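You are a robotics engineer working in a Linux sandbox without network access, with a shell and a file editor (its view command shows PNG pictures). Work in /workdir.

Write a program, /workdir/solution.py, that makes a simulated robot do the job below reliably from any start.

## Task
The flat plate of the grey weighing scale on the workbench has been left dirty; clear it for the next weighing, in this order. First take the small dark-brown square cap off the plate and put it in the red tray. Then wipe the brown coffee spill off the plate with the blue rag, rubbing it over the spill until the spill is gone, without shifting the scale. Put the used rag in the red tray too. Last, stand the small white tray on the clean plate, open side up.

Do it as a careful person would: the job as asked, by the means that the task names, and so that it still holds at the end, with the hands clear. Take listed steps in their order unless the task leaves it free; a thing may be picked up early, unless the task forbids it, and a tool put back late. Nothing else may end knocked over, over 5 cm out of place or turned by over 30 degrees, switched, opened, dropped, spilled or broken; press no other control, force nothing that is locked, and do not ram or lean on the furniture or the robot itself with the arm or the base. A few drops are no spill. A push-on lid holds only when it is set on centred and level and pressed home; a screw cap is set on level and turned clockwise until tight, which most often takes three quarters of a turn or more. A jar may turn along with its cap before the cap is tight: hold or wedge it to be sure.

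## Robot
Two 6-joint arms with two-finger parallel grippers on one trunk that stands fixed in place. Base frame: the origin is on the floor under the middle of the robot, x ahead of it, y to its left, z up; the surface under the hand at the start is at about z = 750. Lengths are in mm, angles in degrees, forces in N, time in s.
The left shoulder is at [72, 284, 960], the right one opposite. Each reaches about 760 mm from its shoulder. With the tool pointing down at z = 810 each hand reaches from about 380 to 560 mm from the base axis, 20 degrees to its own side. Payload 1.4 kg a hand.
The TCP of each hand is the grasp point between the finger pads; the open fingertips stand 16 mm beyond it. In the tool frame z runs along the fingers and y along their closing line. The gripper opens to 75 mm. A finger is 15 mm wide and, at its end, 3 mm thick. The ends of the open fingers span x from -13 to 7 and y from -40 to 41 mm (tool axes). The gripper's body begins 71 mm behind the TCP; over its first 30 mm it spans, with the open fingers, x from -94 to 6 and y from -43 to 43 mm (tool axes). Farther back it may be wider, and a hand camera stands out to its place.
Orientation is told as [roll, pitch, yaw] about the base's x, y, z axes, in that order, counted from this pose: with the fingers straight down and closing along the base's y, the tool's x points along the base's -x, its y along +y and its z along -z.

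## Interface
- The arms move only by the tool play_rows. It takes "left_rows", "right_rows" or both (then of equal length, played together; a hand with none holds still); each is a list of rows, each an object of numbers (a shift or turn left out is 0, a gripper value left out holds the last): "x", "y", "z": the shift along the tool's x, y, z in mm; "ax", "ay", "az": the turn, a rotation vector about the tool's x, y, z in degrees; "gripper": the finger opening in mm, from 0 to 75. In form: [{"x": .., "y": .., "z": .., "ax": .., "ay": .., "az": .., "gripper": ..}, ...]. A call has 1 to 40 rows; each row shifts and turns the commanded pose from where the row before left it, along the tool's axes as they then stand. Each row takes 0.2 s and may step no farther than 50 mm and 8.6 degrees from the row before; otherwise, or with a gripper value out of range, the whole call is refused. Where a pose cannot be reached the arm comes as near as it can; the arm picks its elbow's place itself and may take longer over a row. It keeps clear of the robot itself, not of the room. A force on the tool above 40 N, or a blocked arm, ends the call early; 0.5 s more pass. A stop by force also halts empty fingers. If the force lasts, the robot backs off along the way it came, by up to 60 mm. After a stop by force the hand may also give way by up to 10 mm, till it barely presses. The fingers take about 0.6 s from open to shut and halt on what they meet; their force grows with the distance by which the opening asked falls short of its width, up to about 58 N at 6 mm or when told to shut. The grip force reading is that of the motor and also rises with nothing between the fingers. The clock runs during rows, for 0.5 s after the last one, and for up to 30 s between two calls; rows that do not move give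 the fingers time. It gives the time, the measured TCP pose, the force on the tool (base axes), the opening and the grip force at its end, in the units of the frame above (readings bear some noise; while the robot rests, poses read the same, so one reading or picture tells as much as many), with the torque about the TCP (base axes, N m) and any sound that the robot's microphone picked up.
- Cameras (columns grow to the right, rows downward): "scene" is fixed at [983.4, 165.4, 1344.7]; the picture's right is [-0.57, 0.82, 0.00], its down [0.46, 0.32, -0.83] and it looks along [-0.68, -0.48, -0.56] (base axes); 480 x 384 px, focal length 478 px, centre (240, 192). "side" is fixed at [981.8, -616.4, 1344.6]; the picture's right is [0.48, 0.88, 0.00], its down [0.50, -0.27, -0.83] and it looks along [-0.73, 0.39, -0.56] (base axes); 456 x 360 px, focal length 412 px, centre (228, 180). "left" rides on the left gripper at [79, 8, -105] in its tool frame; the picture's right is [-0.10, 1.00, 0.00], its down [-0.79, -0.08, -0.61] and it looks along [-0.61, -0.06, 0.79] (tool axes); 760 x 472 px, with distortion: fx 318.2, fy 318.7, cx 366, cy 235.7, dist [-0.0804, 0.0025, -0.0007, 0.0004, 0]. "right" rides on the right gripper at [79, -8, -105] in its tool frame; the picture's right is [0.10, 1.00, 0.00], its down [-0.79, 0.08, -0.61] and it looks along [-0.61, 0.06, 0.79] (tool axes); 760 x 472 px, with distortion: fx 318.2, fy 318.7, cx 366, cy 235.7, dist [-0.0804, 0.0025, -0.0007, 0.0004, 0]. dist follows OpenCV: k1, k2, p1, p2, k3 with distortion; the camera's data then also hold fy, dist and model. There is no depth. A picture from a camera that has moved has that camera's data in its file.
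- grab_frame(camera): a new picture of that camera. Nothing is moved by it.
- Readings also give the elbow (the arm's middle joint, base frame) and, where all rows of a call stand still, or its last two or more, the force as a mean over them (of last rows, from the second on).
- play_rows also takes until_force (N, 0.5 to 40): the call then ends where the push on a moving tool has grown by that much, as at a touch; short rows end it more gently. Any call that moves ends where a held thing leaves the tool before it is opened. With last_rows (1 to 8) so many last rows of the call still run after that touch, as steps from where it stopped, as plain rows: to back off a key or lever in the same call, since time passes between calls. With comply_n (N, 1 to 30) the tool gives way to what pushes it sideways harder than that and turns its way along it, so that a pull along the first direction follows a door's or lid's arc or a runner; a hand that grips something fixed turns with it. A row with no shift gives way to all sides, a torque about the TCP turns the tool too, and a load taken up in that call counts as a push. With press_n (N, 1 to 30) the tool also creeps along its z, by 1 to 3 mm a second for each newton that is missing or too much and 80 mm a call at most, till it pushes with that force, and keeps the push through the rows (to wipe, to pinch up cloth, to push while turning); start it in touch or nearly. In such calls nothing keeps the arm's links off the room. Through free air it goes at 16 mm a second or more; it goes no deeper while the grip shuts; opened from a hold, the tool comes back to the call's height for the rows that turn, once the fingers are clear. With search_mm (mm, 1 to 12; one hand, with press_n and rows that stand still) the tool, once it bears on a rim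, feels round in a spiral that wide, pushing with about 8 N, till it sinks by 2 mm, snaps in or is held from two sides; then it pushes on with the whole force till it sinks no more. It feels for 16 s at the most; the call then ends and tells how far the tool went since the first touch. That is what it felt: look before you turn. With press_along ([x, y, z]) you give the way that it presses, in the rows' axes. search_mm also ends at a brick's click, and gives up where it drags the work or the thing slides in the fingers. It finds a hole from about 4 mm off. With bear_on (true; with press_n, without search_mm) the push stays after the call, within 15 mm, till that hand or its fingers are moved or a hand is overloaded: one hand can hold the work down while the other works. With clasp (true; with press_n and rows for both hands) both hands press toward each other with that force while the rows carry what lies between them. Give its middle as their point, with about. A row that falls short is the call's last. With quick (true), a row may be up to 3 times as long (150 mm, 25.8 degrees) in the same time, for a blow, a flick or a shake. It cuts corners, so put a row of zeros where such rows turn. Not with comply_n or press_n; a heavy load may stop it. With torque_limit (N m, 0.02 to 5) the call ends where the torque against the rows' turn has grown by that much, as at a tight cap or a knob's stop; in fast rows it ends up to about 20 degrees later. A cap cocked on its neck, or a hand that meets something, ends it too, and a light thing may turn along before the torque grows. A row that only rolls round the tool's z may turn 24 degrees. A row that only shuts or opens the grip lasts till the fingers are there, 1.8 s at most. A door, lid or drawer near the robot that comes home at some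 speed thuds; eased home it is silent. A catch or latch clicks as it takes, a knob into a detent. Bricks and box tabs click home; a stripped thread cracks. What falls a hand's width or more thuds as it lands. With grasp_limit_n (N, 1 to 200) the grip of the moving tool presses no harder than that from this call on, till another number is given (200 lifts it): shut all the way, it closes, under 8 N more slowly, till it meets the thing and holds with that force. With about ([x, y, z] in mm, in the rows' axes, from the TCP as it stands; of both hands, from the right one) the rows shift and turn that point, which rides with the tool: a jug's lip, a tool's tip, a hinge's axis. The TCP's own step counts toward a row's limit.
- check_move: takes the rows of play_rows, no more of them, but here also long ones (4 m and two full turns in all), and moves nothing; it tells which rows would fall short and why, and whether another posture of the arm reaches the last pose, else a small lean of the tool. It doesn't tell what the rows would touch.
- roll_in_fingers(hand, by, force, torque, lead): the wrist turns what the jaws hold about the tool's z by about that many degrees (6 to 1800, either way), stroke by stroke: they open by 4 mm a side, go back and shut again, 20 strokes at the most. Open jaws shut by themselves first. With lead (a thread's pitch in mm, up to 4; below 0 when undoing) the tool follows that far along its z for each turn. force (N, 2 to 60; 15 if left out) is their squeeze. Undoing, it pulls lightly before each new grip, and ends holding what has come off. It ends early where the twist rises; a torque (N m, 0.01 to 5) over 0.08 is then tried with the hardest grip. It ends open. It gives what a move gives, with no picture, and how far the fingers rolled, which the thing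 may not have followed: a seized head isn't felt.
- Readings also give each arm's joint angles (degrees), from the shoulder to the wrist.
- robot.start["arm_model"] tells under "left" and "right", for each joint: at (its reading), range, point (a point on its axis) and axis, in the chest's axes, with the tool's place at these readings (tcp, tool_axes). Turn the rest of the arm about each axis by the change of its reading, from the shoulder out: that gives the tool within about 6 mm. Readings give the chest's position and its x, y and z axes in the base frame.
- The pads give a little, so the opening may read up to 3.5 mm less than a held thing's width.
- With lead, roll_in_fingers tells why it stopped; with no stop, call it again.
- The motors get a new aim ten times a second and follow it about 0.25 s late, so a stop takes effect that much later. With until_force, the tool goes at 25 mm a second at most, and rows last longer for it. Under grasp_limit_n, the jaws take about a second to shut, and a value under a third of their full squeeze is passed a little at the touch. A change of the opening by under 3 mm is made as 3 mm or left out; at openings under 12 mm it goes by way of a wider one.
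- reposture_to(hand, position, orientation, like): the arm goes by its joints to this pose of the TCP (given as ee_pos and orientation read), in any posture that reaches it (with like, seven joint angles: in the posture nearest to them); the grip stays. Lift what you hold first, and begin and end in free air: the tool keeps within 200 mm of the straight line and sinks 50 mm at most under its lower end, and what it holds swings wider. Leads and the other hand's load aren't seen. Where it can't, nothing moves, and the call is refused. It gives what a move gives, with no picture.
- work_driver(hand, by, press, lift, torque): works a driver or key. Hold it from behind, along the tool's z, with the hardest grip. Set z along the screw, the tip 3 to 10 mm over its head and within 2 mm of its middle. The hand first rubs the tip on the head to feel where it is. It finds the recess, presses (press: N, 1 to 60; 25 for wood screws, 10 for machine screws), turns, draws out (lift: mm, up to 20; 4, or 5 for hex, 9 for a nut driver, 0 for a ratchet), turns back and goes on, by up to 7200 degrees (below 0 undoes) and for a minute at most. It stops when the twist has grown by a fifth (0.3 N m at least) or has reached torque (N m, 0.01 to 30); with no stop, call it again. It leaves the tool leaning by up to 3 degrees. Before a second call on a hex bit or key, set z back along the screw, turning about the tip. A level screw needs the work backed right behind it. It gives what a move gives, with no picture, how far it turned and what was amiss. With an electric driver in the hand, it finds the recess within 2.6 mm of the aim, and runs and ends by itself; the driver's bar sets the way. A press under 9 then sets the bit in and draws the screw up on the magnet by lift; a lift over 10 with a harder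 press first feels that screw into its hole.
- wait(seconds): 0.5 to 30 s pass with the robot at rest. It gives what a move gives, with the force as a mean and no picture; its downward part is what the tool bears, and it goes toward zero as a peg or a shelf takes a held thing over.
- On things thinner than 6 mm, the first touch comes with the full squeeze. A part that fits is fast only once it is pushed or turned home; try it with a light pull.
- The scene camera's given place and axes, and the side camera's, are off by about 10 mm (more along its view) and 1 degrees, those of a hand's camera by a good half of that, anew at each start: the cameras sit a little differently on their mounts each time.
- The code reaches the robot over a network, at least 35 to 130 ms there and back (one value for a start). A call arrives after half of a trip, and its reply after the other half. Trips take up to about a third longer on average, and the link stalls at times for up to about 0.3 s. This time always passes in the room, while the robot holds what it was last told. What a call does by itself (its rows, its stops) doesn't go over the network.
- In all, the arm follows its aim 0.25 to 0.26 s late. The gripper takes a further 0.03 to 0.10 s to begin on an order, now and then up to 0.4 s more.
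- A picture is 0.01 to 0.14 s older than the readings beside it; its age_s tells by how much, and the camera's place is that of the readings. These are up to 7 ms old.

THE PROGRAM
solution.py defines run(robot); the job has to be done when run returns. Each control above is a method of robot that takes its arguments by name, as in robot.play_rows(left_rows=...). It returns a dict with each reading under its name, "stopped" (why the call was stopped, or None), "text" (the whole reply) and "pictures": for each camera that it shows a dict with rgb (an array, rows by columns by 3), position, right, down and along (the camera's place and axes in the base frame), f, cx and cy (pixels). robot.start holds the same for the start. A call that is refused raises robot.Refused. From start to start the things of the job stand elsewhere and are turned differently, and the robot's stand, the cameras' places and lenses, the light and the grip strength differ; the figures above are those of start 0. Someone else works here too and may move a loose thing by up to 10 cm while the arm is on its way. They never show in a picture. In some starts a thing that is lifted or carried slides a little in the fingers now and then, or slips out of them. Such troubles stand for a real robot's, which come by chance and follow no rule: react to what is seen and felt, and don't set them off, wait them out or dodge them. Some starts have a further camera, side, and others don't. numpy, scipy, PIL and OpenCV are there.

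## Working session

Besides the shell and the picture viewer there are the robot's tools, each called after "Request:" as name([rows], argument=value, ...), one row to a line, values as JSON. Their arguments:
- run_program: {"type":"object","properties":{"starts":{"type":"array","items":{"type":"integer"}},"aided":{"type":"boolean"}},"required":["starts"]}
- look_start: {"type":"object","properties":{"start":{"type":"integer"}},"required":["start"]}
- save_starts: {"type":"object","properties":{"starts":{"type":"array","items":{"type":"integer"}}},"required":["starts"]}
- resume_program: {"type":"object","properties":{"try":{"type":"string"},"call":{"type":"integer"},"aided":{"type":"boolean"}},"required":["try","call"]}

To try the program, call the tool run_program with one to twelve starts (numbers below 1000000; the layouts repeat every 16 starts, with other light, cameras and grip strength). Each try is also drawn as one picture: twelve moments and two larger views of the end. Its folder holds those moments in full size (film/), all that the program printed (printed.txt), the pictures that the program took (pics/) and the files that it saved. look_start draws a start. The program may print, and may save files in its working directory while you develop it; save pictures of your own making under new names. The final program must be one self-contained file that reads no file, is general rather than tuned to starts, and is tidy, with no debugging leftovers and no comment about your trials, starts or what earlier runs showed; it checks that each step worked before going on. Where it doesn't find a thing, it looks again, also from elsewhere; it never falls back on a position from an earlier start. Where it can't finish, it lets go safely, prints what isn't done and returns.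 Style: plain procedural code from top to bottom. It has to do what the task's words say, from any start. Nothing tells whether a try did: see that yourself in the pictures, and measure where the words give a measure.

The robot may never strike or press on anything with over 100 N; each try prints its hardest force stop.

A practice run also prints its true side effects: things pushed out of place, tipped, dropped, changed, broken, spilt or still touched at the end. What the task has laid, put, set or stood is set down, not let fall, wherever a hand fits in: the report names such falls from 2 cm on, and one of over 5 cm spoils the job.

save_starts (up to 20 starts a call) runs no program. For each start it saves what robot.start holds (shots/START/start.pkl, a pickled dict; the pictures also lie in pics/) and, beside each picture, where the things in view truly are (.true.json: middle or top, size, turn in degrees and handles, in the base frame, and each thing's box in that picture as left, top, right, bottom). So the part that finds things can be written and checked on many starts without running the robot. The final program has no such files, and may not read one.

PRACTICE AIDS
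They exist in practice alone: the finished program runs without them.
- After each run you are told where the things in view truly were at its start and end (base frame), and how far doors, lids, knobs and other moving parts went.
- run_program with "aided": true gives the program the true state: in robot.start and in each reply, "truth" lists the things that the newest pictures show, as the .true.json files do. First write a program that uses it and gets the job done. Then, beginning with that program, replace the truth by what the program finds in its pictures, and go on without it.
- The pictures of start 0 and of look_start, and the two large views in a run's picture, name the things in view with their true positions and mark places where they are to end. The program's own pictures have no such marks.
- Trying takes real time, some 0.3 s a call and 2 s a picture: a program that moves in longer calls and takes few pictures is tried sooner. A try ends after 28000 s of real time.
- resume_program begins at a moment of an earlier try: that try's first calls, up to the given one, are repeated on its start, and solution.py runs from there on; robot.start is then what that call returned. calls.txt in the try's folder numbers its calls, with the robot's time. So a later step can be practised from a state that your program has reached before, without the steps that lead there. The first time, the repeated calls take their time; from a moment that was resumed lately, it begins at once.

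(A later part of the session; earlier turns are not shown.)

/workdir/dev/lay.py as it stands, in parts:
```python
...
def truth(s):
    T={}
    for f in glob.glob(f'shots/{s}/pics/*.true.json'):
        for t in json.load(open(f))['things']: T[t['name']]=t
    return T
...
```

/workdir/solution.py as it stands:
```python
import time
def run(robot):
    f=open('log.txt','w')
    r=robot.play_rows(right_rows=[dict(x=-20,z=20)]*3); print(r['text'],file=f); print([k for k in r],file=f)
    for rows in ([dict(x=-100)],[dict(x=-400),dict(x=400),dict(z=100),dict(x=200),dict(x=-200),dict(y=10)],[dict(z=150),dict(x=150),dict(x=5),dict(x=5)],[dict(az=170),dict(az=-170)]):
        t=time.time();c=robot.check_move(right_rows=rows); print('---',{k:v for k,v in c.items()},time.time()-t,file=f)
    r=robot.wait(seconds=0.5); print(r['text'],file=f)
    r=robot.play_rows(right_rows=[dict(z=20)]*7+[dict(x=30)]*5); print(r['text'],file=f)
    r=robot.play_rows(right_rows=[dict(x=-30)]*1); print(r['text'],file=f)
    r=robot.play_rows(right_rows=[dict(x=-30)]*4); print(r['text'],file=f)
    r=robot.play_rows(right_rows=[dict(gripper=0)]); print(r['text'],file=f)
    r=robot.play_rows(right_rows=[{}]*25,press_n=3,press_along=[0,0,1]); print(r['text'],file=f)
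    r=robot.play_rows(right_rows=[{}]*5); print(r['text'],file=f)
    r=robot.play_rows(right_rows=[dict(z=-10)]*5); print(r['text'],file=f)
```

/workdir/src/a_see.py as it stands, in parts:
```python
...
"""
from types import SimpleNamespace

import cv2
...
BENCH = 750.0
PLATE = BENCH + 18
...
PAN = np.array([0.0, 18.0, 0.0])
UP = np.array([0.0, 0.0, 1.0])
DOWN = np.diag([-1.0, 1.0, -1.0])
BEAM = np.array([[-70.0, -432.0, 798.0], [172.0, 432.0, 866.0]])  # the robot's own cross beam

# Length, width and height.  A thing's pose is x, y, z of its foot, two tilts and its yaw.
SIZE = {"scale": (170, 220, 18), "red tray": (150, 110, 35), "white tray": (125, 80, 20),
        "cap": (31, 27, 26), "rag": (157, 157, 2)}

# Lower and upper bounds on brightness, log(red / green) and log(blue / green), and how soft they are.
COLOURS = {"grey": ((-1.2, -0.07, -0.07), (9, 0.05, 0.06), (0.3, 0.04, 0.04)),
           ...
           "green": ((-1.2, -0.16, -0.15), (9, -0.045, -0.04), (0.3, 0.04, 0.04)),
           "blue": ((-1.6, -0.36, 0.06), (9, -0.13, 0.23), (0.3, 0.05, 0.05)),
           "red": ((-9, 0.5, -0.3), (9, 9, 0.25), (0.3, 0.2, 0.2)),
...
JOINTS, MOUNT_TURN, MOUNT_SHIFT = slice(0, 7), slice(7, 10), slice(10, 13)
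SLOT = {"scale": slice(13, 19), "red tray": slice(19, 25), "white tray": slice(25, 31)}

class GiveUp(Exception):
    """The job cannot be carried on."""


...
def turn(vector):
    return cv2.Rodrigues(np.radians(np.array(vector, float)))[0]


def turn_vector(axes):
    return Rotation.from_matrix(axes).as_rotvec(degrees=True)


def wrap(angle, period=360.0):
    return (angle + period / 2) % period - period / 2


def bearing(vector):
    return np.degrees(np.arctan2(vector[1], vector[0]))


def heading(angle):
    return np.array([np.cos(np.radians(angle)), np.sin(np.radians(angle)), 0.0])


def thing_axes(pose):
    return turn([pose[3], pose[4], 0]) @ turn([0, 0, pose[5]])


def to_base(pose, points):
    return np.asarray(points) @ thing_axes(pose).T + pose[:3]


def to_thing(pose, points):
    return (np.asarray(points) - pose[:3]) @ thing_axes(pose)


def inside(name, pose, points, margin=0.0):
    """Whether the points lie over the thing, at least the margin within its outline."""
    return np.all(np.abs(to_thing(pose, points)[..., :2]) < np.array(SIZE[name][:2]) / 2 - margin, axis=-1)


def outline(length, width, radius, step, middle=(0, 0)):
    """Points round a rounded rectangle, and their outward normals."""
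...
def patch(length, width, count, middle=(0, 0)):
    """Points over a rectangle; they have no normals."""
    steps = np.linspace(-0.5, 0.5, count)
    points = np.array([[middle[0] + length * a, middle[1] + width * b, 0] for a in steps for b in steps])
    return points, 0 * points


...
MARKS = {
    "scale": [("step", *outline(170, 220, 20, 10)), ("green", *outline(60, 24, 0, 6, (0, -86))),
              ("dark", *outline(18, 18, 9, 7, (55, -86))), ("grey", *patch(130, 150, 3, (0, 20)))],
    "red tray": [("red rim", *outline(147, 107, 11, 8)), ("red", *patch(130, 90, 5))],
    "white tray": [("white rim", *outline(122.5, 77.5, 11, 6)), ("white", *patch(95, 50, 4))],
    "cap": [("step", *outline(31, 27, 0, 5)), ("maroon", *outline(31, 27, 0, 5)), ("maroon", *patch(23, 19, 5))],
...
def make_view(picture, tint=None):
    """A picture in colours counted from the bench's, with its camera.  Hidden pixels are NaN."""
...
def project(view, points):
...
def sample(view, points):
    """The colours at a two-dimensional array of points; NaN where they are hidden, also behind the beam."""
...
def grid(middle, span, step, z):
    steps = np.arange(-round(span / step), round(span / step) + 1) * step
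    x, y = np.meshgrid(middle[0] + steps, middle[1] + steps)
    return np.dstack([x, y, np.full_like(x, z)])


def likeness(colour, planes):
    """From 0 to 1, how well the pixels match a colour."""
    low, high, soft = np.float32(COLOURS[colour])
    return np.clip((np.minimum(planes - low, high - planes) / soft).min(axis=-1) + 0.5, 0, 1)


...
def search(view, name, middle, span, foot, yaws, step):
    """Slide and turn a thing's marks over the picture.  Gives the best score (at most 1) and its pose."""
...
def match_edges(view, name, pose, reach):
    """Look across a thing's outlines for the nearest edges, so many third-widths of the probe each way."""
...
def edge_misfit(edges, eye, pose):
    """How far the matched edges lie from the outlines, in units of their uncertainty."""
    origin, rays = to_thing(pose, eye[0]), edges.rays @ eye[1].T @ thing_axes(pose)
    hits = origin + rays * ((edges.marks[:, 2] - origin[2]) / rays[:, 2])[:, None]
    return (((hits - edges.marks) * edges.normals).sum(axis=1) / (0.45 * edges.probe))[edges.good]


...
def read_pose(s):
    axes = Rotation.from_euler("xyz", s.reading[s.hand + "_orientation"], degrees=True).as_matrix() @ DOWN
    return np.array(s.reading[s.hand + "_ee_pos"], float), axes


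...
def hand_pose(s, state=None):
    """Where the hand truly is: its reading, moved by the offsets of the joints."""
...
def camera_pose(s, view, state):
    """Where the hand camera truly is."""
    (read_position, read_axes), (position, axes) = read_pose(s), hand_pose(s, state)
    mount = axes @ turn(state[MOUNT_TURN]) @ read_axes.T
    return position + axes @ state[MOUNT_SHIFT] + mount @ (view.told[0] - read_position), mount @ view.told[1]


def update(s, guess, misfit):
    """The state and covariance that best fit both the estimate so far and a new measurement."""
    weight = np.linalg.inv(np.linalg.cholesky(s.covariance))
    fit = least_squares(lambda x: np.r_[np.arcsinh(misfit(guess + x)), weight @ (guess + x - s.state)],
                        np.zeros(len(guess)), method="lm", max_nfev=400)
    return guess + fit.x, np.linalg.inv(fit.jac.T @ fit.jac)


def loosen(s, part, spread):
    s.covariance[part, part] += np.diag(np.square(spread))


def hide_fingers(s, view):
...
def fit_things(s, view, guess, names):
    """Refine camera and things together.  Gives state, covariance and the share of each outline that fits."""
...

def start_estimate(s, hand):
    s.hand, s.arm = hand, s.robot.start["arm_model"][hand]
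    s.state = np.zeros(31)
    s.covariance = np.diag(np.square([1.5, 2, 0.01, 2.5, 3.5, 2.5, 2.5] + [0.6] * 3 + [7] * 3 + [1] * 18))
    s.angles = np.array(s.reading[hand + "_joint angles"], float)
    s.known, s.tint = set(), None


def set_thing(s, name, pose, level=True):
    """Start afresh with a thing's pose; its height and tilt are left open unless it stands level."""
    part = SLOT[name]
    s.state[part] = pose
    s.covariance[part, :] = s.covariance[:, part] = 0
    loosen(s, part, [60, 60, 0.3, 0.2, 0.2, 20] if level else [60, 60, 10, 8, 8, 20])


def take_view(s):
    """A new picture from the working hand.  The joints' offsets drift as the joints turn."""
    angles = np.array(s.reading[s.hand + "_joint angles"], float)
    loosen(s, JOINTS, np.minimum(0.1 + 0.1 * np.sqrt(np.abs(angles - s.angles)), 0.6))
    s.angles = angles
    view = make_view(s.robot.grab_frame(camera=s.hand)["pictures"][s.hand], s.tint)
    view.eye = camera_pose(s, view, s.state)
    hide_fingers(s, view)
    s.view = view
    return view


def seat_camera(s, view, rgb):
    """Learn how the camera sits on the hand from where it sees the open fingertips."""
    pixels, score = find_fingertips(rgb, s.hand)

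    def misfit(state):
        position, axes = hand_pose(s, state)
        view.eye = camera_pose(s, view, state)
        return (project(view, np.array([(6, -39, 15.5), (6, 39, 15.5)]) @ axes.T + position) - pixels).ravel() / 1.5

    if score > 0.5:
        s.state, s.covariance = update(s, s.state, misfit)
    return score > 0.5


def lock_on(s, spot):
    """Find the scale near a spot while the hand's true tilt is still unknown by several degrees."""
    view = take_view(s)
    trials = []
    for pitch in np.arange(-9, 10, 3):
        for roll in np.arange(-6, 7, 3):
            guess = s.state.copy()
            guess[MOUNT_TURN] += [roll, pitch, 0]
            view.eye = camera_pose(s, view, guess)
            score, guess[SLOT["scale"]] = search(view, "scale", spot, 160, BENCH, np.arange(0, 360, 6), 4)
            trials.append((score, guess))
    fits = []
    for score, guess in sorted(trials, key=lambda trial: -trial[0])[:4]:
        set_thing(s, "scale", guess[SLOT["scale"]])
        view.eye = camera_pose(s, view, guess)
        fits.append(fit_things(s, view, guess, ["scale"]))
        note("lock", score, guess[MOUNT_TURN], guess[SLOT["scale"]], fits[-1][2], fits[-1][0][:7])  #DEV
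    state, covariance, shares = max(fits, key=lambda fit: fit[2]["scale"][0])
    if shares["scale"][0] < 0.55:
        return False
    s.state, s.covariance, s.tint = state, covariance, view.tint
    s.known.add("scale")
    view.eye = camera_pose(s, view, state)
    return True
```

View /workdir/dev/t.png

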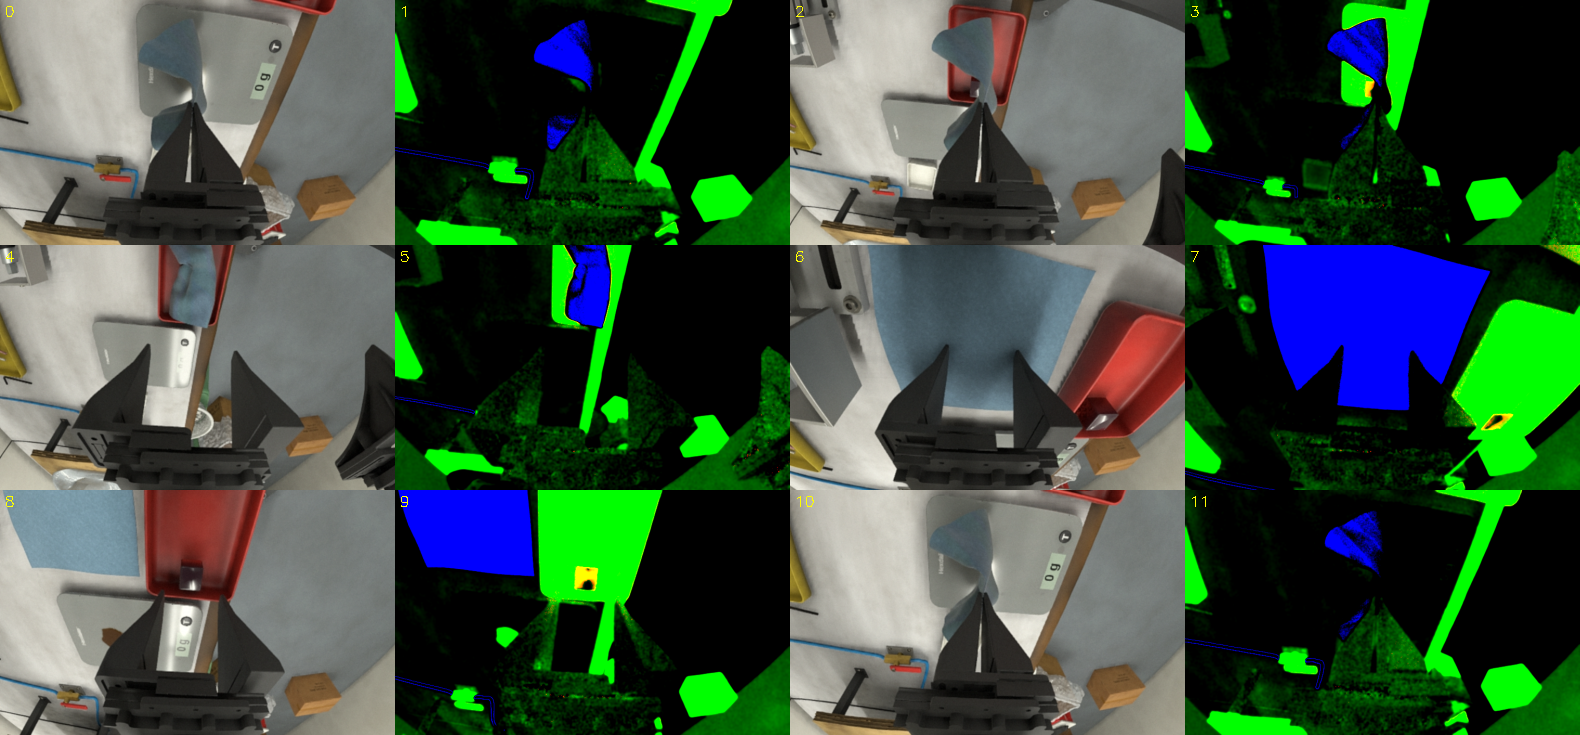

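```bash
cd /workdir && python3 - <<'E'
s=open('src/a_see.py').read()
s=s.replace('''"blue": ((-1.6, -0.36, 0.06), (9, -0.13, 0.23), (0.3, 0.05, 0.05)),''','''"blue": ((-1.7, -0.36, 0.04), (9, -0.105, 0.23), (0.3, 0.04, 0.04)),''')
s=s.replace('''class GiveUp(Exception):
    """The job cannot be carried on."""
''','''class Setback(Exception):
    """An attempt went wrong; it may be tried again."""
''')
s=s.replace('''from types import SimpleNamespace
''','''import re
from types import SimpleNamespace
''')
s=s.replace('''# Lower and upper bounds on''','''SYMMETRY = {"scale": 360, "red tray": 180, "white tray": 180, "cap": 90, "rag": 90}

# Lower and upper bounds on''').replace('''"rag": (157, 157, 2)}

SYMM''','''"rag": (157, 157, 2)}
SYMM''')
a=s.index('def start_estimate');b=s.index('def set_thing')
s=s[:a]+'''def start_estimate(s, hand):
    """Begin with an arm: its hand may be tilted by several degrees, but lies near its reading."""
    s.hand, s.arm = hand, s.robot.start["arm_model"][hand]
    s.command, s.angles = read_pose(s), np.array(s.reading[hand + "_joint angles"], float)
    s.places, s.tint, s.held, s.load = {}, None, None, None
    s.state = np.zeros(31)
    s.covariance = np.diag(np.square([2, 3, 0.01, 4, 5, 3, 2.5] + [0.6] * 3 + [7] * 3 + [1] * 18))
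    s.state, s.covariance = update(s, s.state, lambda state: (hand_pose(s, state)[0] - s.command[0]) / 7)


'''+s[b:]
a=s.index('def take_view');b=s.index('def seat_camera')
s=s[:a]+'''def take_view(s):
    """A new picture from the working hand.  The joints' offsets drift as the joints turn."""
    angles = np.array(s.reading[s.hand + "_joint angles"], float)
    loosen(s, JOINTS, np.minimum(0.1 + 0.1 * np.sqrt(np.abs(angles - s.angles)), 0.6))
    s.angles = angles
    view = s.view = make_view(s.robot.grab_frame(camera=s.hand)["pictures"][s.hand], s.tint)
    view.eye, (position, axes) = camera_pose(s, view, s.state), hand_pose(s)
    view.mount = (view.eye[0] - position) @ axes, axes.T @ view.eye[1]
    hide_fingers(s, view)
    view.with_rag = view.planes.copy()
    blue = (np.nan_to_num(likeness("blue", view.planes)) > 0.5).astype(np.uint8)
    view.planes[cv2.dilate(cv2.erode(blue, np.ones((7, 7))), np.ones((13, 13))) > 0] = np.nan
    return view


'''+s[b:]
s=s.replace('''    if shares["scale"][0] < 0.55:
        return False
    s.state, s.covariance, s.tint = state, covariance, view.tint
    s.known.add("scale")
    view.eye = camera_pose(s, view, state)
    return True
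''','''    if shares["scale"][0] > 0.66:
        s.state, s.covariance, s.tint = state, covariance, view.tint
        s.places["scale"] = state[SLOT["scale"]].copy()
    return shares["scale"][0], state[SLOT["scale"]][:3]


def visible_share(view, points):
    return np.isfinite(sample(view, points[None])[0, :, 0]).mean()


def marks_of(name, pose):
    return to_base(pose, np.concatenate([marks for _, marks, _ in MARKS[name]]) + SIZE[name][2] * UP)


def ground(s, points, margin=0.0):
    """The height of the bench, the scale or the trays under some points."""
    height = np.full(len(points), BENCH)
    for name in SLOT.keys() & s.places.keys():
        pose = s.places[name]
        over = inside(name, pose, points, -margin)
        if name != "scale":
            height[over] = np.maximum(height[over], pose[2] + 3)
            over &= ~inside(name, pose, points, margin + 3)
        height[over] = np.maximum(height[over], pose[2] + SIZE[name][2])
    return height


def search_thing(s, view, name, wanted):
    """Where the picture shows the scale or a tray, and whether that is a new place; None if it doesn't."""
    last, score, pose = s.places.get(name), -1, None
    if last is not None:
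        score, pose = search(view, name, last, 20, last[2], last[5] + np.arange(-6, 7, 2), 2)
        pose[3:5] = last[3:5]
        if score < max(0.1, 0.3 * visible_share(view, marks_of(name, last))):
            pose = None
    best = None if pose is None else (pose, False)
    if wanted:
        middle, span = (s.places["scale"], 340) if last is None else (last, 150)
        for foot in (BENCH, PLATE) if name == "white tray" else (BENCH,):
            wide_score, pose = search(view, name, middle, span, foot, np.arange(0, SYMMETRY[name], 3), 2.5)
            on_scale = inside("scale", s.places["scale"], pose[:3])
            if wide_score > max(0.45, score + 0.1) and (name != "white tray" or on_scale == (foot == PLATE)):
                score, best = wide_score - 0.1, (pose, True)
    note("   search", name, round(float(score), 2), best)  #DEV
    return best


def look(s, *wanted):
    """Take a picture and bring the estimate up to date.  Gives the names of the things that it shows."""
    view = take_view(s)
    for name in s.places.keys() & {"red tray", "white tray"}:
        loosen(s, SLOT[name], [8, 8, 0, 0, 0, 4])
    found = {name: search_thing(s, view, name, name in wanted) for name in SLOT if name != s.held}
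    found = {name: result for name, result in found.items() if result}
    before = s.state, s.covariance
    while found:
        s.state, s.covariance = before[0].copy(), before[1].copy()
        guess = s.state.copy()
        for name, (pose, new) in found.items():
            guess[SLOT[name]] = pose
            if new:
                set_thing(s, name, pose, name != "white tray" or stands_level(s, pose))
        view.eye = camera_pose(s, view, guess)
        state, covariance, shares = fit_things(s, view, guess, found)
        note("   fit", {n: np.round(v, 2) for n, v in shares.items()})  #DEV
        doubtful = [name for name, (fitting, seen) in shares.items() if fitting < max(0.12, 0.55 * seen)]
        if not doubtful:
            s.state, s.covariance = state, covariance
            s.places.update({name: state[SLOT[name]].copy() for name in SLOT if name in found or name in s.places})
            break
        del found[min(doubtful, key=lambda name: shares[name][0])]
    else:
        s.state, s.covariance = before
    view.eye = camera_pose(s, view, s.state)
    dev_look(s, found)  #DEV
    return set(found)


def stands_level(s, pose):
    """Whether the white tray is wholly on the scale or wholly off it."""
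    on_scale = inside("scale", s.places["scale"], to_base(pose, outline(105, 60, 0, 15)[0]))
    return on_scale.all() or not on_scale.any()


def see_cap(s):
    """The cap's pose in the newest picture, on whatever it stands; None if it isn't there."""
    middle, span = (s.places["cap"], 150) if "cap" in s.places else (s.places["scale"], 200)
    best_score, best = 0.2, None
    for foot in (PLATE, BENCH + 2):
        score, pose = search(s.view, "cap", middle, span, foot, np.arange(0, 180, 15), 2)
        note("   cap", round(float(score), 2), pose)  #DEV
        below = ground(s, pose[None, :3])[0]
        if abs(below - foot) < 9 and score > best_score:
            best_score, best = score, search(s.view, "cap", pose, 8, below, np.arange(0, 180, 4), 0.75)[1]
    return best


def blue_patch(s, middle, span, z):
    """The points of the largest blue patch that the newest picture shows at a height."""
    points = grid(middle, span, 2, z)
    colours = sample(SimpleNamespace(**{**vars(s.view), "planes": s.view.with_rag}), points)
    blue = cv2.GaussianBlur(np.nan_to_num(likeness("blue", colours)), (0, 0), 1.5) > 0.5
    count, labels, stats, _ = cv2.connectedComponentsWithStats(blue.astype(np.uint8))
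    return points[labels == (1 + np.argmax(stats[1:, cv2.CC_STAT_AREA]) if count > 1 else -1)]


def see_rag(s):
    """The rag's pose in the newest picture, flat or crumpled; None if it isn't there."""
    middle, span = (s.places["rag"], 230) if "rag" in s.places else (s.places["scale"], 400)
    blue = blue_patch(s, middle, span, BENCH + 10)
    if len(blue) < 600:
        return None
    view = SimpleNamespace(**{**vars(s.view), "planes": s.view.with_rag})
    score, pose = search(view, "rag", blue.mean(axis=0), 70, BENCH, np.arange(0, 90, 3), 2)
    note("   rag", len(blue), round(float(score), 2), pose)  #DEV
    if score < max(0.3, 0.5 * visible_share(view, marks_of("rag", pose))):
        along = np.linalg.svd(blue - blue.mean(axis=0), full_matrices=False)[2][0]
        pose = np.r_[blue.mean(axis=0), 0, 0, bearing(along)]
        pose[2] = ground(s, pose[None, :3])[0]
    return pose


def locate(s, name):
    """Look for a thing from where the hand is.  Gives its pose, or None."""
    if name in SLOT:
        return s.places[name] if name in look(s, name) else None
    look(s)
    pose = see_cap(s) if name == "cap" else see_rag(s)
    if pose is not None:
        s.places[name] = pose
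    dev_thing(s, name, pose)  #DEV
    return pose


def see_spill(s):
    """The brown points of the plate and the points that can't be judged, in the scale's own frame."""
    points = grid(PAN, 80, 1, SIZE["scale"][2])
    colours = sample(s.view, to_base(s.places["scale"], points))
    pixels = project(s.view, to_base(s.places["scale"], points)).astype(np.float32)
    glare = cv2.remap(s.view.picture["rgb"], pixels, None, cv2.INTER_LINEAR).max(axis=2) > 245
    seen = np.isfinite(colours[..., 0]) & ~glare
    if seen.mean() < 0.2:
        return np.zeros((0, 3)), points.reshape(-1, 3)
    brown = colours[..., 1] - colours[..., 2]
    brown = np.where(seen, np.clip(brown - np.median(brown[seen]), -0.1, 0.1), 0)
    brown = cv2.GaussianBlur(brown, (0, 0), 2.5)
    dev_spill(s, brown, seen)  #DEV
    stain = cv2.morphologyEx((brown > 0.025).astype(np.uint8), cv2.MORPH_OPEN, np.ones((4, 4)))
    return points[stain > 0], points[~seen]
''')
open('src/a_see.py','w').write(s)
E
cat > src/b_move.py <<'E'


# ---------------------------------------------------------------- planning

def grip_axes(yaw, lean):
    """The hand pointing down, leaning about its closing line (above 0: fingers toward the camera's side)."""
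    return turn([0, 0, yaw]) @ turn([0, lean, 0]) @ DOWN


def tips_at(point, axes, depth):
    """The hand pose that has the middle of the fingers, so far from their ends, at a point."""
    return point - axes @ [-3, 0, 16 - depth], axes


def shifted(pose, shift):
    return pose[0] + shift, pose[1]


def backed(pose, distance):
    return shifted(pose, -distance * pose[1][:, 2])


def shoulder(s):
    return np.array(s.reading["chest position"]) + np.multiply(s.arm["point"][0], [1, 1, 0])


def polar(s, pose):
    """A hand pose as distance and bearing from the shoulder, height, twist of the wrist, and lean."""
    offset, yaw = pose[0] - shoulder(s), bearing(pose[1][:, 1]) - 90
    lean = turn_vector(turn([0, 0, -yaw]) @ pose[1] @ DOWN)
    return np.r_[np.hypot(*offset[:2]), bearing(offset), offset[2], wrap(yaw - bearing(offset)), lean]


def arc(s, start, goal, bulge, hump):
    """Hand poses on an arc round the shoulder, bowed outward and upward."""
    start, goal = polar(s, start), polar(s, goal)
    change = np.abs(goal - start)
    length = np.linalg.norm([change[0], np.radians(change[1]) * start[0], change[2]]) + bulge + hump
    poses = []
    for t in np.linspace(0, 1, 2 + min(int(max(length / 35, change[3] / 15, change[4:].max() / 8)), 17))[1:]:
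        radius, azimuth, height, twist, *lean = start + t * (goal - start)
        bow = np.sin(np.pi * t)
        poses.append((shoulder(s) + (radius + bulge * bow) * heading(azimuth) + (height + hump * bow) * UP,
                      turn([0, 0, azimuth + twist]) @ turn(lean) @ DOWN))
    return poses


def as_read(s, poses):
    """What the arm would read at these true poses."""
    (position, axes), (read_position, read_axes) = hand_pose(s), read_pose(s)
    return [(p + read_position - position, read_axes @ axes.T @ a) for p, a in poses]


def strain(s, pose):
    """A cost for coming near the end of the arm's reach, the wrist's stops, the shoulder or unknown ground."""
    position, axes = pose
    wrist = position - axes @ [45, 0, 166] - shoulder(s)
    slope = np.arctan2(axes[2, 2], axes[:, 2] @ heading(bearing(wrist)))
    out, up = np.hypot(*wrist[:2]) - 20 - 74 * np.cos(slope), wrist[2] - 74 * np.sin(slope)
    stretch = np.hypot(out, up)
    forearm = np.arctan2(up, out) - np.arccos(np.clip((stretch ** 2 - 6192) / (504 * stretch), -1, 1))
    bulk = (BULK @ axes.T + position - shoulder(s))[:, :2]
    line = (s.middle - shoulder(s))[:2]
    astray = np.linalg.norm(bulk - np.clip(bulk @ line / (line @ line), 0, 1)[:, None] * line, axis=1)
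    excess = [(stretch - 480) / 12, (np.degrees(forearm - slope) - 88) / 4, (abs(polar(s, pose)[3]) - 95) / 7,
              (100 - np.linalg.norm(bulk, axis=1).min()) / 15, (astray.max() - 210) / 30]
    return np.sum(np.maximum(excess, 0) ** 2)


def clearance(s, pose, gap):
    """The least height of the hand over bench, scale and trays; below 0 also when it is in the beam."""
    finger = np.array([(x, gap / 2 + y, z) for x in (-13, -3, 7) for y, z in ((0, 16), (3, 16), (7, 0), (15, -25))])
    points = np.concatenate([finger, finger * [1, -1, 1], BULK]) @ pose[1].T + pose[0]
    return -99 if in_beam(points) else np.min(points[:, 2] - ground(s, points, 5))


def in_beam(points):
    return np.all((points > BEAM[0]) & (points < BEAM[1]), axis=1).any()


def load_clear(s, pose):
    if s.load is None:
        return True
    points = s.load @ pose[1].T + pose[0]
    return not in_beam(points) and np.min(points[:, 2] - ground(s, points, 5)) > 5


def rows_through(start, poses, step, angle):
    """Rows that lead the hand from one pose through some others."""
    (position, axes), rows = start, []
    for goal, goal_axes in poses:
        spin = turn_vector(axes.T @ goal_axes)
        count = 1 + int(max(np.linalg.norm(goal - position) / step, np.linalg.norm(spin) / angle))
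        for _ in range(count):
            row = np.r_[(goal - position) @ axes, spin] / count
            rows.append(dict(zip(("x", "y", "z", "ax", "ay", "az"), row.tolist())))
            axes = axes @ turn(spin / count)
        position = goal
    return rows


def route(s, poses, room):
    """A free way to the first of some poses, if the arm can go through them all with room to spare."""
    start, gap = hand_pose(s), s.reading[s.hand + "_finger_gap"]
    nudges = [shifted(pose, room * heading(angle)) for pose in poses[1:3] for angle in (180, 90, -90, 0)]
    for bulge, hump in ((0, 0), (60, 0), (0, 40), (120, 0), (70, 40), (180, 0)):
        way = arc(s, start, poses[0], bulge, hump)
        if not all(clearance(s, pose, gap) > 8 and load_clear(s, pose) for pose in way[:-1]):
            continue
        rows = rows_through(s.command, as_read(s, way + poses[1:]) + poses[:2] + nudges, 999, 999)
        answer = s.robot.check_move(**{s.hand + "_rows": rows})["text"]
        note("      check", bulge, hump, len(way), len(rows), answer[:150])  #DEV
        if "fall short" not in answer:
            return way
        if int(re.search(r"\d+", answer).group()) >= len(way):
            break
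    return None


def plan(s, options):
    """Of some options, each a cost and a list of hand poses, the cheapest that works, and the way there."""
    ranked = sorted(options, key=lambda option: option[0] + max(strain(s, pose) for pose in as_read(s, option[1])))
    for room in (12, 0):
        for cost, poses in ranked[:16]:
            note("    option", round(float(cost), 2), round(float(max(strain(s, p) for p in as_read(s, poses))), 2), poses[-1][0], polar(s, poses[-1]))  #DEV
            way = route(s, poses, room)
            if way:
                return way, poses
    raise Setback("no way to reach the place")


# ---------------------------------------------------------------- moving

def play(s, poses=(), step=25, rest=0, gap=None, **options):
    """Command some poses, then rest for some rows."""
    rows = rows_through(s.command, poses, step, 7) + [{} for _ in range(rest)]
    if gap is not None:
        rows[0]["gripper"] = gap
    for first in range(0, len(rows), 40):
        s.reading = s.robot.play_rows(**{s.hand + "_rows": rows[first:first + 40]}, **options)
        dev_move(s, poses, options)  #DEV
        if s.reading["stopped"]:
            s.command = read_pose(s)
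            raise Setback(s.reading["stopped"])
    if poses:
        s.command = poses[-1]
    if "press_n" in options:
        s.command = np.r_[s.command[0][:2], read_pose(s)[0][2] - 5], s.command[1]


def move(s, poses, **options):
    """Lead the hand through some true poses, allowing for how far it lies off its command."""
    position, axes = hand_pose(s)
    play(s, [(p + s.command[0] - position, s.command[1] @ axes.T @ a) for p, a in poses], **options)


def settle(s, pose, within=2.0):
    """Go to a pose close by and work off the joints' friction."""
    for _ in range(5):
        position, axes = hand_pose(s)
        if np.linalg.norm(position - pose[0]) < within and np.linalg.norm(turn_vector(axes.T @ pose[1])) < within:
            return
        move(s, [pose], step=15)


def follow(s, way):
    stride = 4 if s.load is None else 2
    for first in range(0, len(way), stride):
        move(s, way[first:first + stride])
    settle(s, way[-1], 5)


def grip(s, gap, force=200):
    play(s, rest=1, gap=gap, grasp_limit_n=force)
    return s.reading[s.hand + "_finger_gap"]


def pressing(s, force):
    return {"press_n": force, "press_along": (-UP @ read_pose(s)[1]).tolist()}


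def touch_down(s, force):
    """Sink until the hand, or what it holds, bears on something."""
    for _ in range(8):
        height = hand_pose(s)[0][2]
        play(s, rest=6, **pressing(s, force))
        if height - hand_pose(s)[0][2] < 6:
            return


def view_from(s, points, lowest=890):
    """Take the hand to where its camera sees some points well."""
    middle, here, options = points.mean(axis=0), hand_pose(s), []
    for twist in (-100, -70, -35, 0, 35, 70, 100):
        yaw = bearing(middle - shoulder(s)) + twist
        for lean in (-20, 0, 15):
            axes = grip_axes(yaw, lean)
            for ahead in (-120, -70, -20, 30):
                for aside in (-110, -55, 0, 55, 110):
                    for height in (lowest, lowest + 40, lowest + 80):
                        position = np.r_[(middle + ahead * heading(yaw) + aside * heading(yaw + 90))[:2], height]
                        eye = position + axes @ s.view.mount[0], axes @ s.view.mount[1]
                        share = visible_share(SimpleNamespace(**{**vars(s.view), "eye": eye}), points)
                        distance = np.linalg.norm(eye[0] - middle)
                        cost = (-12 * share + distance ** 2 / (eye[0][2] - middle[2]) / 200
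                                + np.linalg.norm(position - here[0]) / 400 + abs(twist) / 200)
                        options.append((cost, [(position, axes)]))
    options = sorted(options, key=lambda option: option[0])[:500]
    follow(s, plan(s, [option for option in options if clearance(s, option[1][0], 75) > 20])[0])


def disc(middle, radius):
    """Points over a disc at the height of the plate."""
    return np.array([[*middle[:2], PLATE] + r * radius * heading(a) for r in (0.5, 1) for a in range(0, 360, 20)])
E
cat > src/c_job.py <<'E'


# ---------------------------------------------------------------- finding

def first_guesses(robot):
    """Rough places of the things, from the pictures of the start; the best guess for each name."""
    views = [make_view(picture) for picture in robot.start["pictures"].values()]
    guesses, middle, span = {}, (300, 0), 650
    for name, least in (("red tray", 0.1), ("scale", 0.3), ("white tray", 0.5), ("rag", 0.2)):
        yaws = np.arange(0, SYMMETRY[name], 6)
        score, pose = max((search(view, name, middle, span, BENCH, yaws, 3 + span // 300) for view in views),
                          key=lambda result: result[0])
        note("guess", name, score, pose)  #DEV
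        if score > least:
            guesses[name] = pose
            if name in ("red tray", "scale"):
                middle, span = pose, 340
    return guesses


def ring(middle, radius):
    return [np.r_[middle[:2], BENCH] + radius * heading(angle) for angle in (0, 180, 60, 240, 120, 300)]


def take_over(s, hand):
    """Move the other hand aside and go on with this one."""
    other, side = ("left", 1) if hand == "right" else ("right", -1)
    start_estimate(s, other)
    position, axes = hand_pose(s)
    aside = np.array(s.robot.start[other + "_ee_pos"], float)
    aside[1] = side * max(side * aside[1], 180)
    s.middle = aside
    if np.linalg.norm(aside - position) > 20:
        follow(s, plan(s, [(0, [(aside, grip_axes(0, 0))])])[0])
    start_estimate(s, hand)
    s.brightest, s.seated = take_view(s).picture["rgb"], False


def survey(s):
    """Choose the arm, and lock its camera on to the scale."""
    spots = [s.guesses[name][:3] for name in ("scale", "red tray") if name in s.guesses]
    spots += ring(spots[-1], 220) if spots else []
    spots += [np.array([x, y, BENCH]) for y in (-450, -200, 200, 450) for x in (300, 520)]
    for spot in spots:
        for _ in range(3):
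            hand = "left" if spot[1] > 0 else "right"
            if hand != s.hand:
                take_over(s, hand)
            s.middle = spot
            try:
                view_from(s, disc(spot, 135))
            except Setback:
                break
            view = take_view(s)
            s.brightest = np.maximum(s.brightest, view.picture["rgb"])
            s.seated = s.seated or seat_camera(s, view, s.brightest)
            share, spot = lock_on(s, spot)
            if "scale" in s.places and s.seated:
                s.middle = spot
                look(s, "red tray", "white tray")
                return
            if share < 0.35:
                break
    raise Setback("the scale is not to be found")


def find(s, name):
    """See a thing, going to its last known place and then round about if need be."""
    pose = locate(s, name)
    last = s.places.get(name, s.guesses.get(name, s.places["scale"]))
    radius = np.hypot(*SIZE[name][:2]) / 2 + 25
    for spot in [last[:3]] + ring(last, 110) + ring(s.places["scale"], 240):
        if pose is not None:
            return pose
        try:
            view_from(s, disc(spot, radius))
        except Setback:
            if s.reading["stopped"]:
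                raise
            continue
        pose = locate(s, name)
        if pose is None and np.linalg.norm(spot[:2] - last[:2]) > 1 and name != "scale":
            s.places.pop(name, None)
    if pose is None:
        raise Setback(f"the {name} is not to be found")
    return pose


def follow_thing(name, poses, before, after):
    """Hand poses moved along with a thing, and how far the thing's corners have gone."""
    spin = turn([0, 0, wrap(after[5] - before[5], SYMMETRY[name])])
    spin = turn([after[3], after[4], 0]) @ spin @ turn([before[3], before[4], 0]).T
    distance = np.linalg.norm(after[:3] - before[:3]) + np.radians(np.linalg.norm(turn_vector(spin))) * SIZE[name][0] / 2
    return [(after[:3] + spin @ (p - before[:3]), spin @ a) for p, a in poses], distance


def approach(s, name, options):
    """Go to the first pose of the best option at a thing, and aim the rest anew from there."""
    pose = find(s, name)
    for _ in range(4):
        way, poses = plan(s, options(s, pose))
        follow(s, way)
        seen = find(s, name)
        poses, distance = follow_thing(name, poses, pose, seen)
        note("  approach", name, distance)  #DEV
        if distance < 25 and np.linalg.norm(hand_pose(s)[0] - poses[0][0]) < 30:
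            return poses
        pose = seen
    raise Setback(f"the {name} does not stay put")


def close_in(s, name, poses):
    """Go down from the first pose to the second, looking on the way whether the thing is still there."""
    for share in (0.0, 0.55, 1.0):
        pose = s.places[name]
        settle(s, (poses[0][0] + share * (poses[1][0] - poses[0][0]), poses[1][1]), 3)
        seen = locate(s, name) if share else pose
        if seen is None:
            raise Setback(f"the {name} has gone")
        poses, distance = follow_thing(name, poses, pose, seen)
        note("  close in", name, distance)  #DEV
        if distance > 15:
            raise Setback(f"the {name} has moved")
    settle(s, poses[1])
    return poses


# ---------------------------------------------------------------- holding

def take_hold(s, name):
    """Note where a thing sits in the hand."""
    (position, axes), pose = hand_pose(s), s.places[name]
    s.held, s.in_hand = name, ((pose[:3] - position) @ axes, axes.T @ thing_axes(pose))
    rim = outline(*SIZE[name][:2], 12 if name == "white tray" else 0, 15)[0]
    s.load = None if name == "rag" else (to_base(pose, np.r_[rim, rim + SIZE[name][2] * UP]) - position) @ axes
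    if name in SLOT:
        del s.places[name]


def held_pose(s):
    """The pose of the thing in the hand."""
    position, axes = hand_pose(s)
    axes, position = axes @ s.in_hand[1], position + axes @ s.in_hand[0]
    yaw = bearing(axes[:, 0])
    return np.r_[position, turn_vector(axes @ turn([0, 0, -yaw]))[:2], yaw]


def hand_for(s, point, yaw):
    """The hand pose that has the thing in the hand level at a point."""
    axes = turn([0, 0, yaw]) @ s.in_hand[1].T
    return point - axes @ s.in_hand[0], axes


def let_go(s, gap):
    """Open the fingers and draw them back."""
    name, pose = s.held, held_pose(s)
    pose[2:5] = ground(s, pose[None, :3])[0], 0, 0
    s.held, s.load, s.places[name] = None, None, pose
    if name in SLOT:
        set_thing(s, name, pose, stands_level(s, pose))
    grip(s, gap)
    start = hand_pose(s)
    for distance in (25, 65):
        settle(s, backed(start, distance), 6)
    grip(s, 75)


def still_held(s):
    gap = s.reading[s.hand + "_finger_gap"]
    return 18 < gap < 40 if s.held == "cap" else 0.3 < gap < 15


def recover(s):
    """After a setback: set down what is still held, and lift the hand clear."""
    for _ in range(3):
        try:
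            if s.held:
                if still_held(s):
                    touch_down(s, 2)
                let_go(s, min(s.reading[s.hand + "_finger_gap"] + 20, 75))
            if hand_pose(s)[0][2] < BENCH + 80:
                settle(s, backed(hand_pose(s), 55), 8)
            grip(s, 75)
            return
        except Setback as setback:
            print("While drawing back:", setback)


# ---------------------------------------------------------------- the cap

def cap_grasps(s, cap):
    options = []
    for yaw in cap[5] + np.arange(0, 360, 90):
        for lean in (0, 12, 22, -12, -24):
            pose = tips_at(cap[:3] + 15 * UP, grip_axes(yaw, lean), 7)
            lifted = shifted(pose, (BENCH + 52 - cap[2]) * UP)
            cost = abs(lean) / 15 + abs(polar(s, pose)[3]) / 90 + max(0, 2 - clearance(s, pose, 56))
            options.append((cost, [backed(pose, 65), pose, lifted]))
    return options


def cap_places(s, tray):
    """By a long wall of the red tray, which leaves the middle free for the rag."""
    options = []
    for x, y in ((0, 24), (0, -24), (25, 24), (25, -24), (-25, 24), (-25, -24), (0, 0), (35, 0), (-35, 0)):
        for yaw in tray[5] + np.arange(0, 360, 45):
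            pose = hand_for(s, to_base(tray, [x, y, 11]), yaw)
            cost = (abs(x) / 40 + (y == 0) + abs(wrap(yaw - tray[5], 90)) / 45 + abs(polar(s, pose)[3]) / 120
                    + max(0, 2 - clearance(s, pose, 56)))
            options.append((cost, [shifted(pose, 41 * UP), pose, backed(pose, 60)]))
    return options


def clear_cap(s):
    """Put the cap in the red tray."""
    for name in ("red tray", "cap"):
        find(s, name)
    if not inside("red tray", s.places["red tray"], s.places["cap"][:3], 10):
        poses = approach(s, "cap", cap_grasps)
        grip(s, 56)
        poses = close_in(s, "cap", poses)
        take_hold(s, "cap")
        grip(s, 0, 20)
        settle(s, poses[2], 4)
        if not still_held(s):
            raise Setback("the cap is not in the fingers")
        poses = approach(s, "red tray", cap_places)
        for pose in poses[:2]:
            settle(s, pose, 3)
        touch_down(s, 2)
        let_go(s, s.reading[s.hand + "_finger_gap"] + 16)
    if not inside("red tray", s.places["red tray"], find(s, "cap")[:3], 10):
        raise Setback("the cap is not in the red tray")


# ---------------------------------------------------------------- the spill and the rag

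def inspect_plate(s, points):
    """The stain that is left round some points of the plate; seen from up to three places."""
    stains, unseen = [], points
    for _ in range(3):
        look(s)
        view_from(s, to_base(s.places["scale"], unseen[::1 + len(unseen) // 80]), 900)
        if "scale" not in look(s, "scale"):
            find(s, "scale")
        stain, hidden = see_spill(s)
        stains.append(stain)
        unseen = unseen[np.isin(unseen @ [1, 1000, 0], hidden @ [1, 1000, 0])]
        note("  plate: stain", len(stain), "unseen", len(unseen), "of", len(points))  #DEV
        if len(unseen) < 0.1 * len(points):
            break
    return np.concatenate(stains)


def rag_grasps(s, rag):
    options = []
    for yaw in rag[5] + np.arange(0, 360, 90):
        for ahead in (0, 12, 24, -12, -24, 40, -40):
            for lean in (0, 10, -10):
                pose = tips_at(rag[:3] + ahead * heading(yaw) + 16 * UP, grip_axes(yaw, lean), 0)
                cost = (abs(ahead) / 15 + abs(lean) / 8 + abs(polar(s, pose)[3]) / 60
                        + max(0, 12 - clearance(s, pose, 60)))
                options.append((cost, [backed(pose, 60), pose, (np.r_[pose[0][:2], RAG_HEIGHT], pose[1])]))
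    return options


def pick_rag(s):
    poses = approach(s, "rag", rag_grasps)
    grip(s, 60)
    poses = close_in(s, "rag", poses)
    touch_down(s, 5)
    take_hold(s, "rag")
    play(s, rest=6, gap=0, **pressing(s, 5))
    settle(s, poses[2], 8)
    if not still_held(s):
        raise Setback("the rag is not in the fingers")


def wipe(s, stain):
    """Rub the rag over the stain, in strokes one way and then across."""
    low, high = stain.min(axis=0), stain.max(axis=0)
    middle, half = (low + high) / 2, np.maximum((high - low)[:2] / 2 + 3, 15)
    strokes = []
    for axis in (0, 1):
        for k, offset in enumerate(np.linspace(-1, 1, 2 + int(half[1 - axis] / 7))):
            for end in (-1, 1) if k % 2 else (1, -1):
                strokes.append(middle + np.r_[half * ((end, offset) if axis == 0 else (offset, end)), 0])

    def options(s, scale):
        corners = to_base(scale, middle + [(0, 0, 0)] + np.array([(x, y, 0) for x in (-1, 1) for y in (-1, 1)]) * [*half, 0])
        centre, result = to_base(scale, middle), []
        for twist in range(-90, 91, 30):
            for lean in (0, 12, 22, -12):
                axes = grip_axes(bearing(centre - shoulder(s)) + twist, lean)
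                pose, *rest = (tips_at(point + 12 * UP, axes, 0) for point in (centre, *corners))
                over = backed(pose, (RAG_HEIGHT - pose[0][2]) / -axes[2, 2])
                cost = abs(twist) / 90 + abs(lean) / 10 + 9 * (min(clearance(s, p, 0) for p in rest) < 0)
                result.append((cost, [over, pose, *rest]))
        return result

    over, pose = approach(s, "scale", options)[:2]
    settle(s, pose, 4)
    touch_down(s, 4)
    height = hand_pose(s)[0][2] - pose[0][2] + 12
    path = [tips_at(to_base(s.places["scale"], point) + height * UP, pose[1], 0) for point in strokes]
    for first in range(0, len(path), 4):
        level = (hand_pose(s)[0][2] - path[0][0][2]) * UP
        move(s, [shifted(pose, level) for pose in path[first:first + 4]], step=14, **pressing(s, 4))
    settle(s, shifted(hand_pose(s), 30 * UP), 10)
    settle(s, over, 10)


def rag_places(s, tray):
    """The rag hangs as a strip along the hand's x axis; that goes along the tray."""
    options = []
    for yaw in tray[5] + np.arange(0, 360, 90):
        for lean in (0, 12, 22, -12):
            point = to_base(tray, [0, 0, 22]) + s.in_hand[0][0] * heading(yaw)
            pose = tips_at(point, grip_axes(yaw, lean), 0)
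            over = backed(pose, (RAG_HEIGHT - pose[0][2]) / -pose[1][2, 2])
            cost = abs(wrap(yaw - tray[5], 180)) / 15 + abs(lean) / 10 + 9 * (clearance(s, pose, 30) < 0)
            options.append((cost, [over, pose]))
    return options


def stow_rag(s):
    over, pose = approach(s, "red tray", rag_places)
    settle(s, over, 4)
    for share in (0.5, 1):
        settle(s, (over[0] + share * (pose[0] - over[0]), pose[1]), 3)
    let_go(s, 40)


def rag_stowed(s):
    """Whether the rag lies within the red tray."""
    view_from(s, disc(s.places["red tray"], 100))
    tray = find(s, "red tray")
    blue = blue_patch(s, tray, 200, BENCH + SIZE["red tray"][2])
    outside = np.sum(~inside("red tray", tray, blue, -3))
    note("  rag in tray", len(blue), outside)  #DEV
    return len(blue) > 600 and outside < 0.05 * len(blue)


def clean_plate(s):
    """Wipe the spill off, then put the rag in the red tray."""
    pan = patch(140, 140, 71, PAN)[0]
    stain = inspect_plate(s, pan + SIZE["scale"][2] * UP)
    if len(stain) == 0 and s.spill is None:
        raise Setback("the spill is not to be found")
    s.spill = stain if s.spill is None else s.spill
    pick_rag(s)
    for _ in range(6):
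        wipe(s, s.spill)
        if len(inspect_plate(s, s.spill)) == 0:
            break
    stow_rag(s)
    if not rag_stowed(s):
        raise Setback("the rag is not in the red tray")
    if len(inspect_plate(s, s.spill)):
        raise Setback("the plate is still stained")


# ---------------------------------------------------------------- the white tray

def tray_grasps(s, tray):
    """The tray is wider than the gripper opens, so it is taken by a wall."""
    walls = [((x, side * 38.5, 0), 0) for x in (-36, -18, 0, 18, 36) for side in (-1, 1)]
    walls += [((side * 61, y, 0), 90) for y in (-14, 0, 14) for side in (-1, 1)]
    options = []
    for point, along in walls:
        for yaw in (along, along + 180):
            for lean in (0, 12, 22, -12, -22, -32):
                corner = 10 * np.sin(np.radians(abs(lean)))
                pose = tips_at(to_base(tray, point + (6.5 + corner) * UP), thing_axes(tray) @ grip_axes(yaw, lean), 0)
                cost = (np.linalg.norm(point) / 15 + abs(lean) / 15 + abs(polar(s, pose)[3]) / 120
                        + max(0, 2 - clearance(s, pose, 30)))
                options.append((cost, [backed(pose, 65), pose, shifted(pose, (PLATE + 22 - tray[2]) * UP)]))
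    return options


def tray_places(s, scale):
    """On the middle of the pan and square with it, unless the robot's beam is in the way."""
    options = []
    for away in (0, 7, 14):
        for yaw in scale[5] + np.arange(0, 360, 15):
            pose = hand_for(s, to_base(scale, PAN + (SIZE["scale"][2] + 7) * UP) + [away, 0, 0], yaw)
            over = shifted(pose, 15 * UP)
            cost = (away / 7 + abs(wrap(yaw - scale[5], 90)) / 30 + abs(polar(s, pose)[3]) / 120
                    + 20 * (not load_clear(s, shifted(over, [-5, 0, 0]))) + 20 * (clearance(s, pose, 30) < 0))
            options.append((cost, [over, pose, backed(pose, 60)]))
    return options


def check_tray_in_hand(s):
    """See how the white tray sits in the fingers now."""
    look(s)
    view, pose = s.view, held_pose(s)
    spread = np.array([8, 8, 8, 6, 6, 8])
    guess = pose.copy()
    for reach in (12, 9, 6, 4):
        edges = match_edges(view, "white tray", guess, reach)
        guess = least_squares(lambda p: np.r_[np.arcsinh(edge_misfit(edges, view.eye, p)), (p - pose) / spread], guess).x
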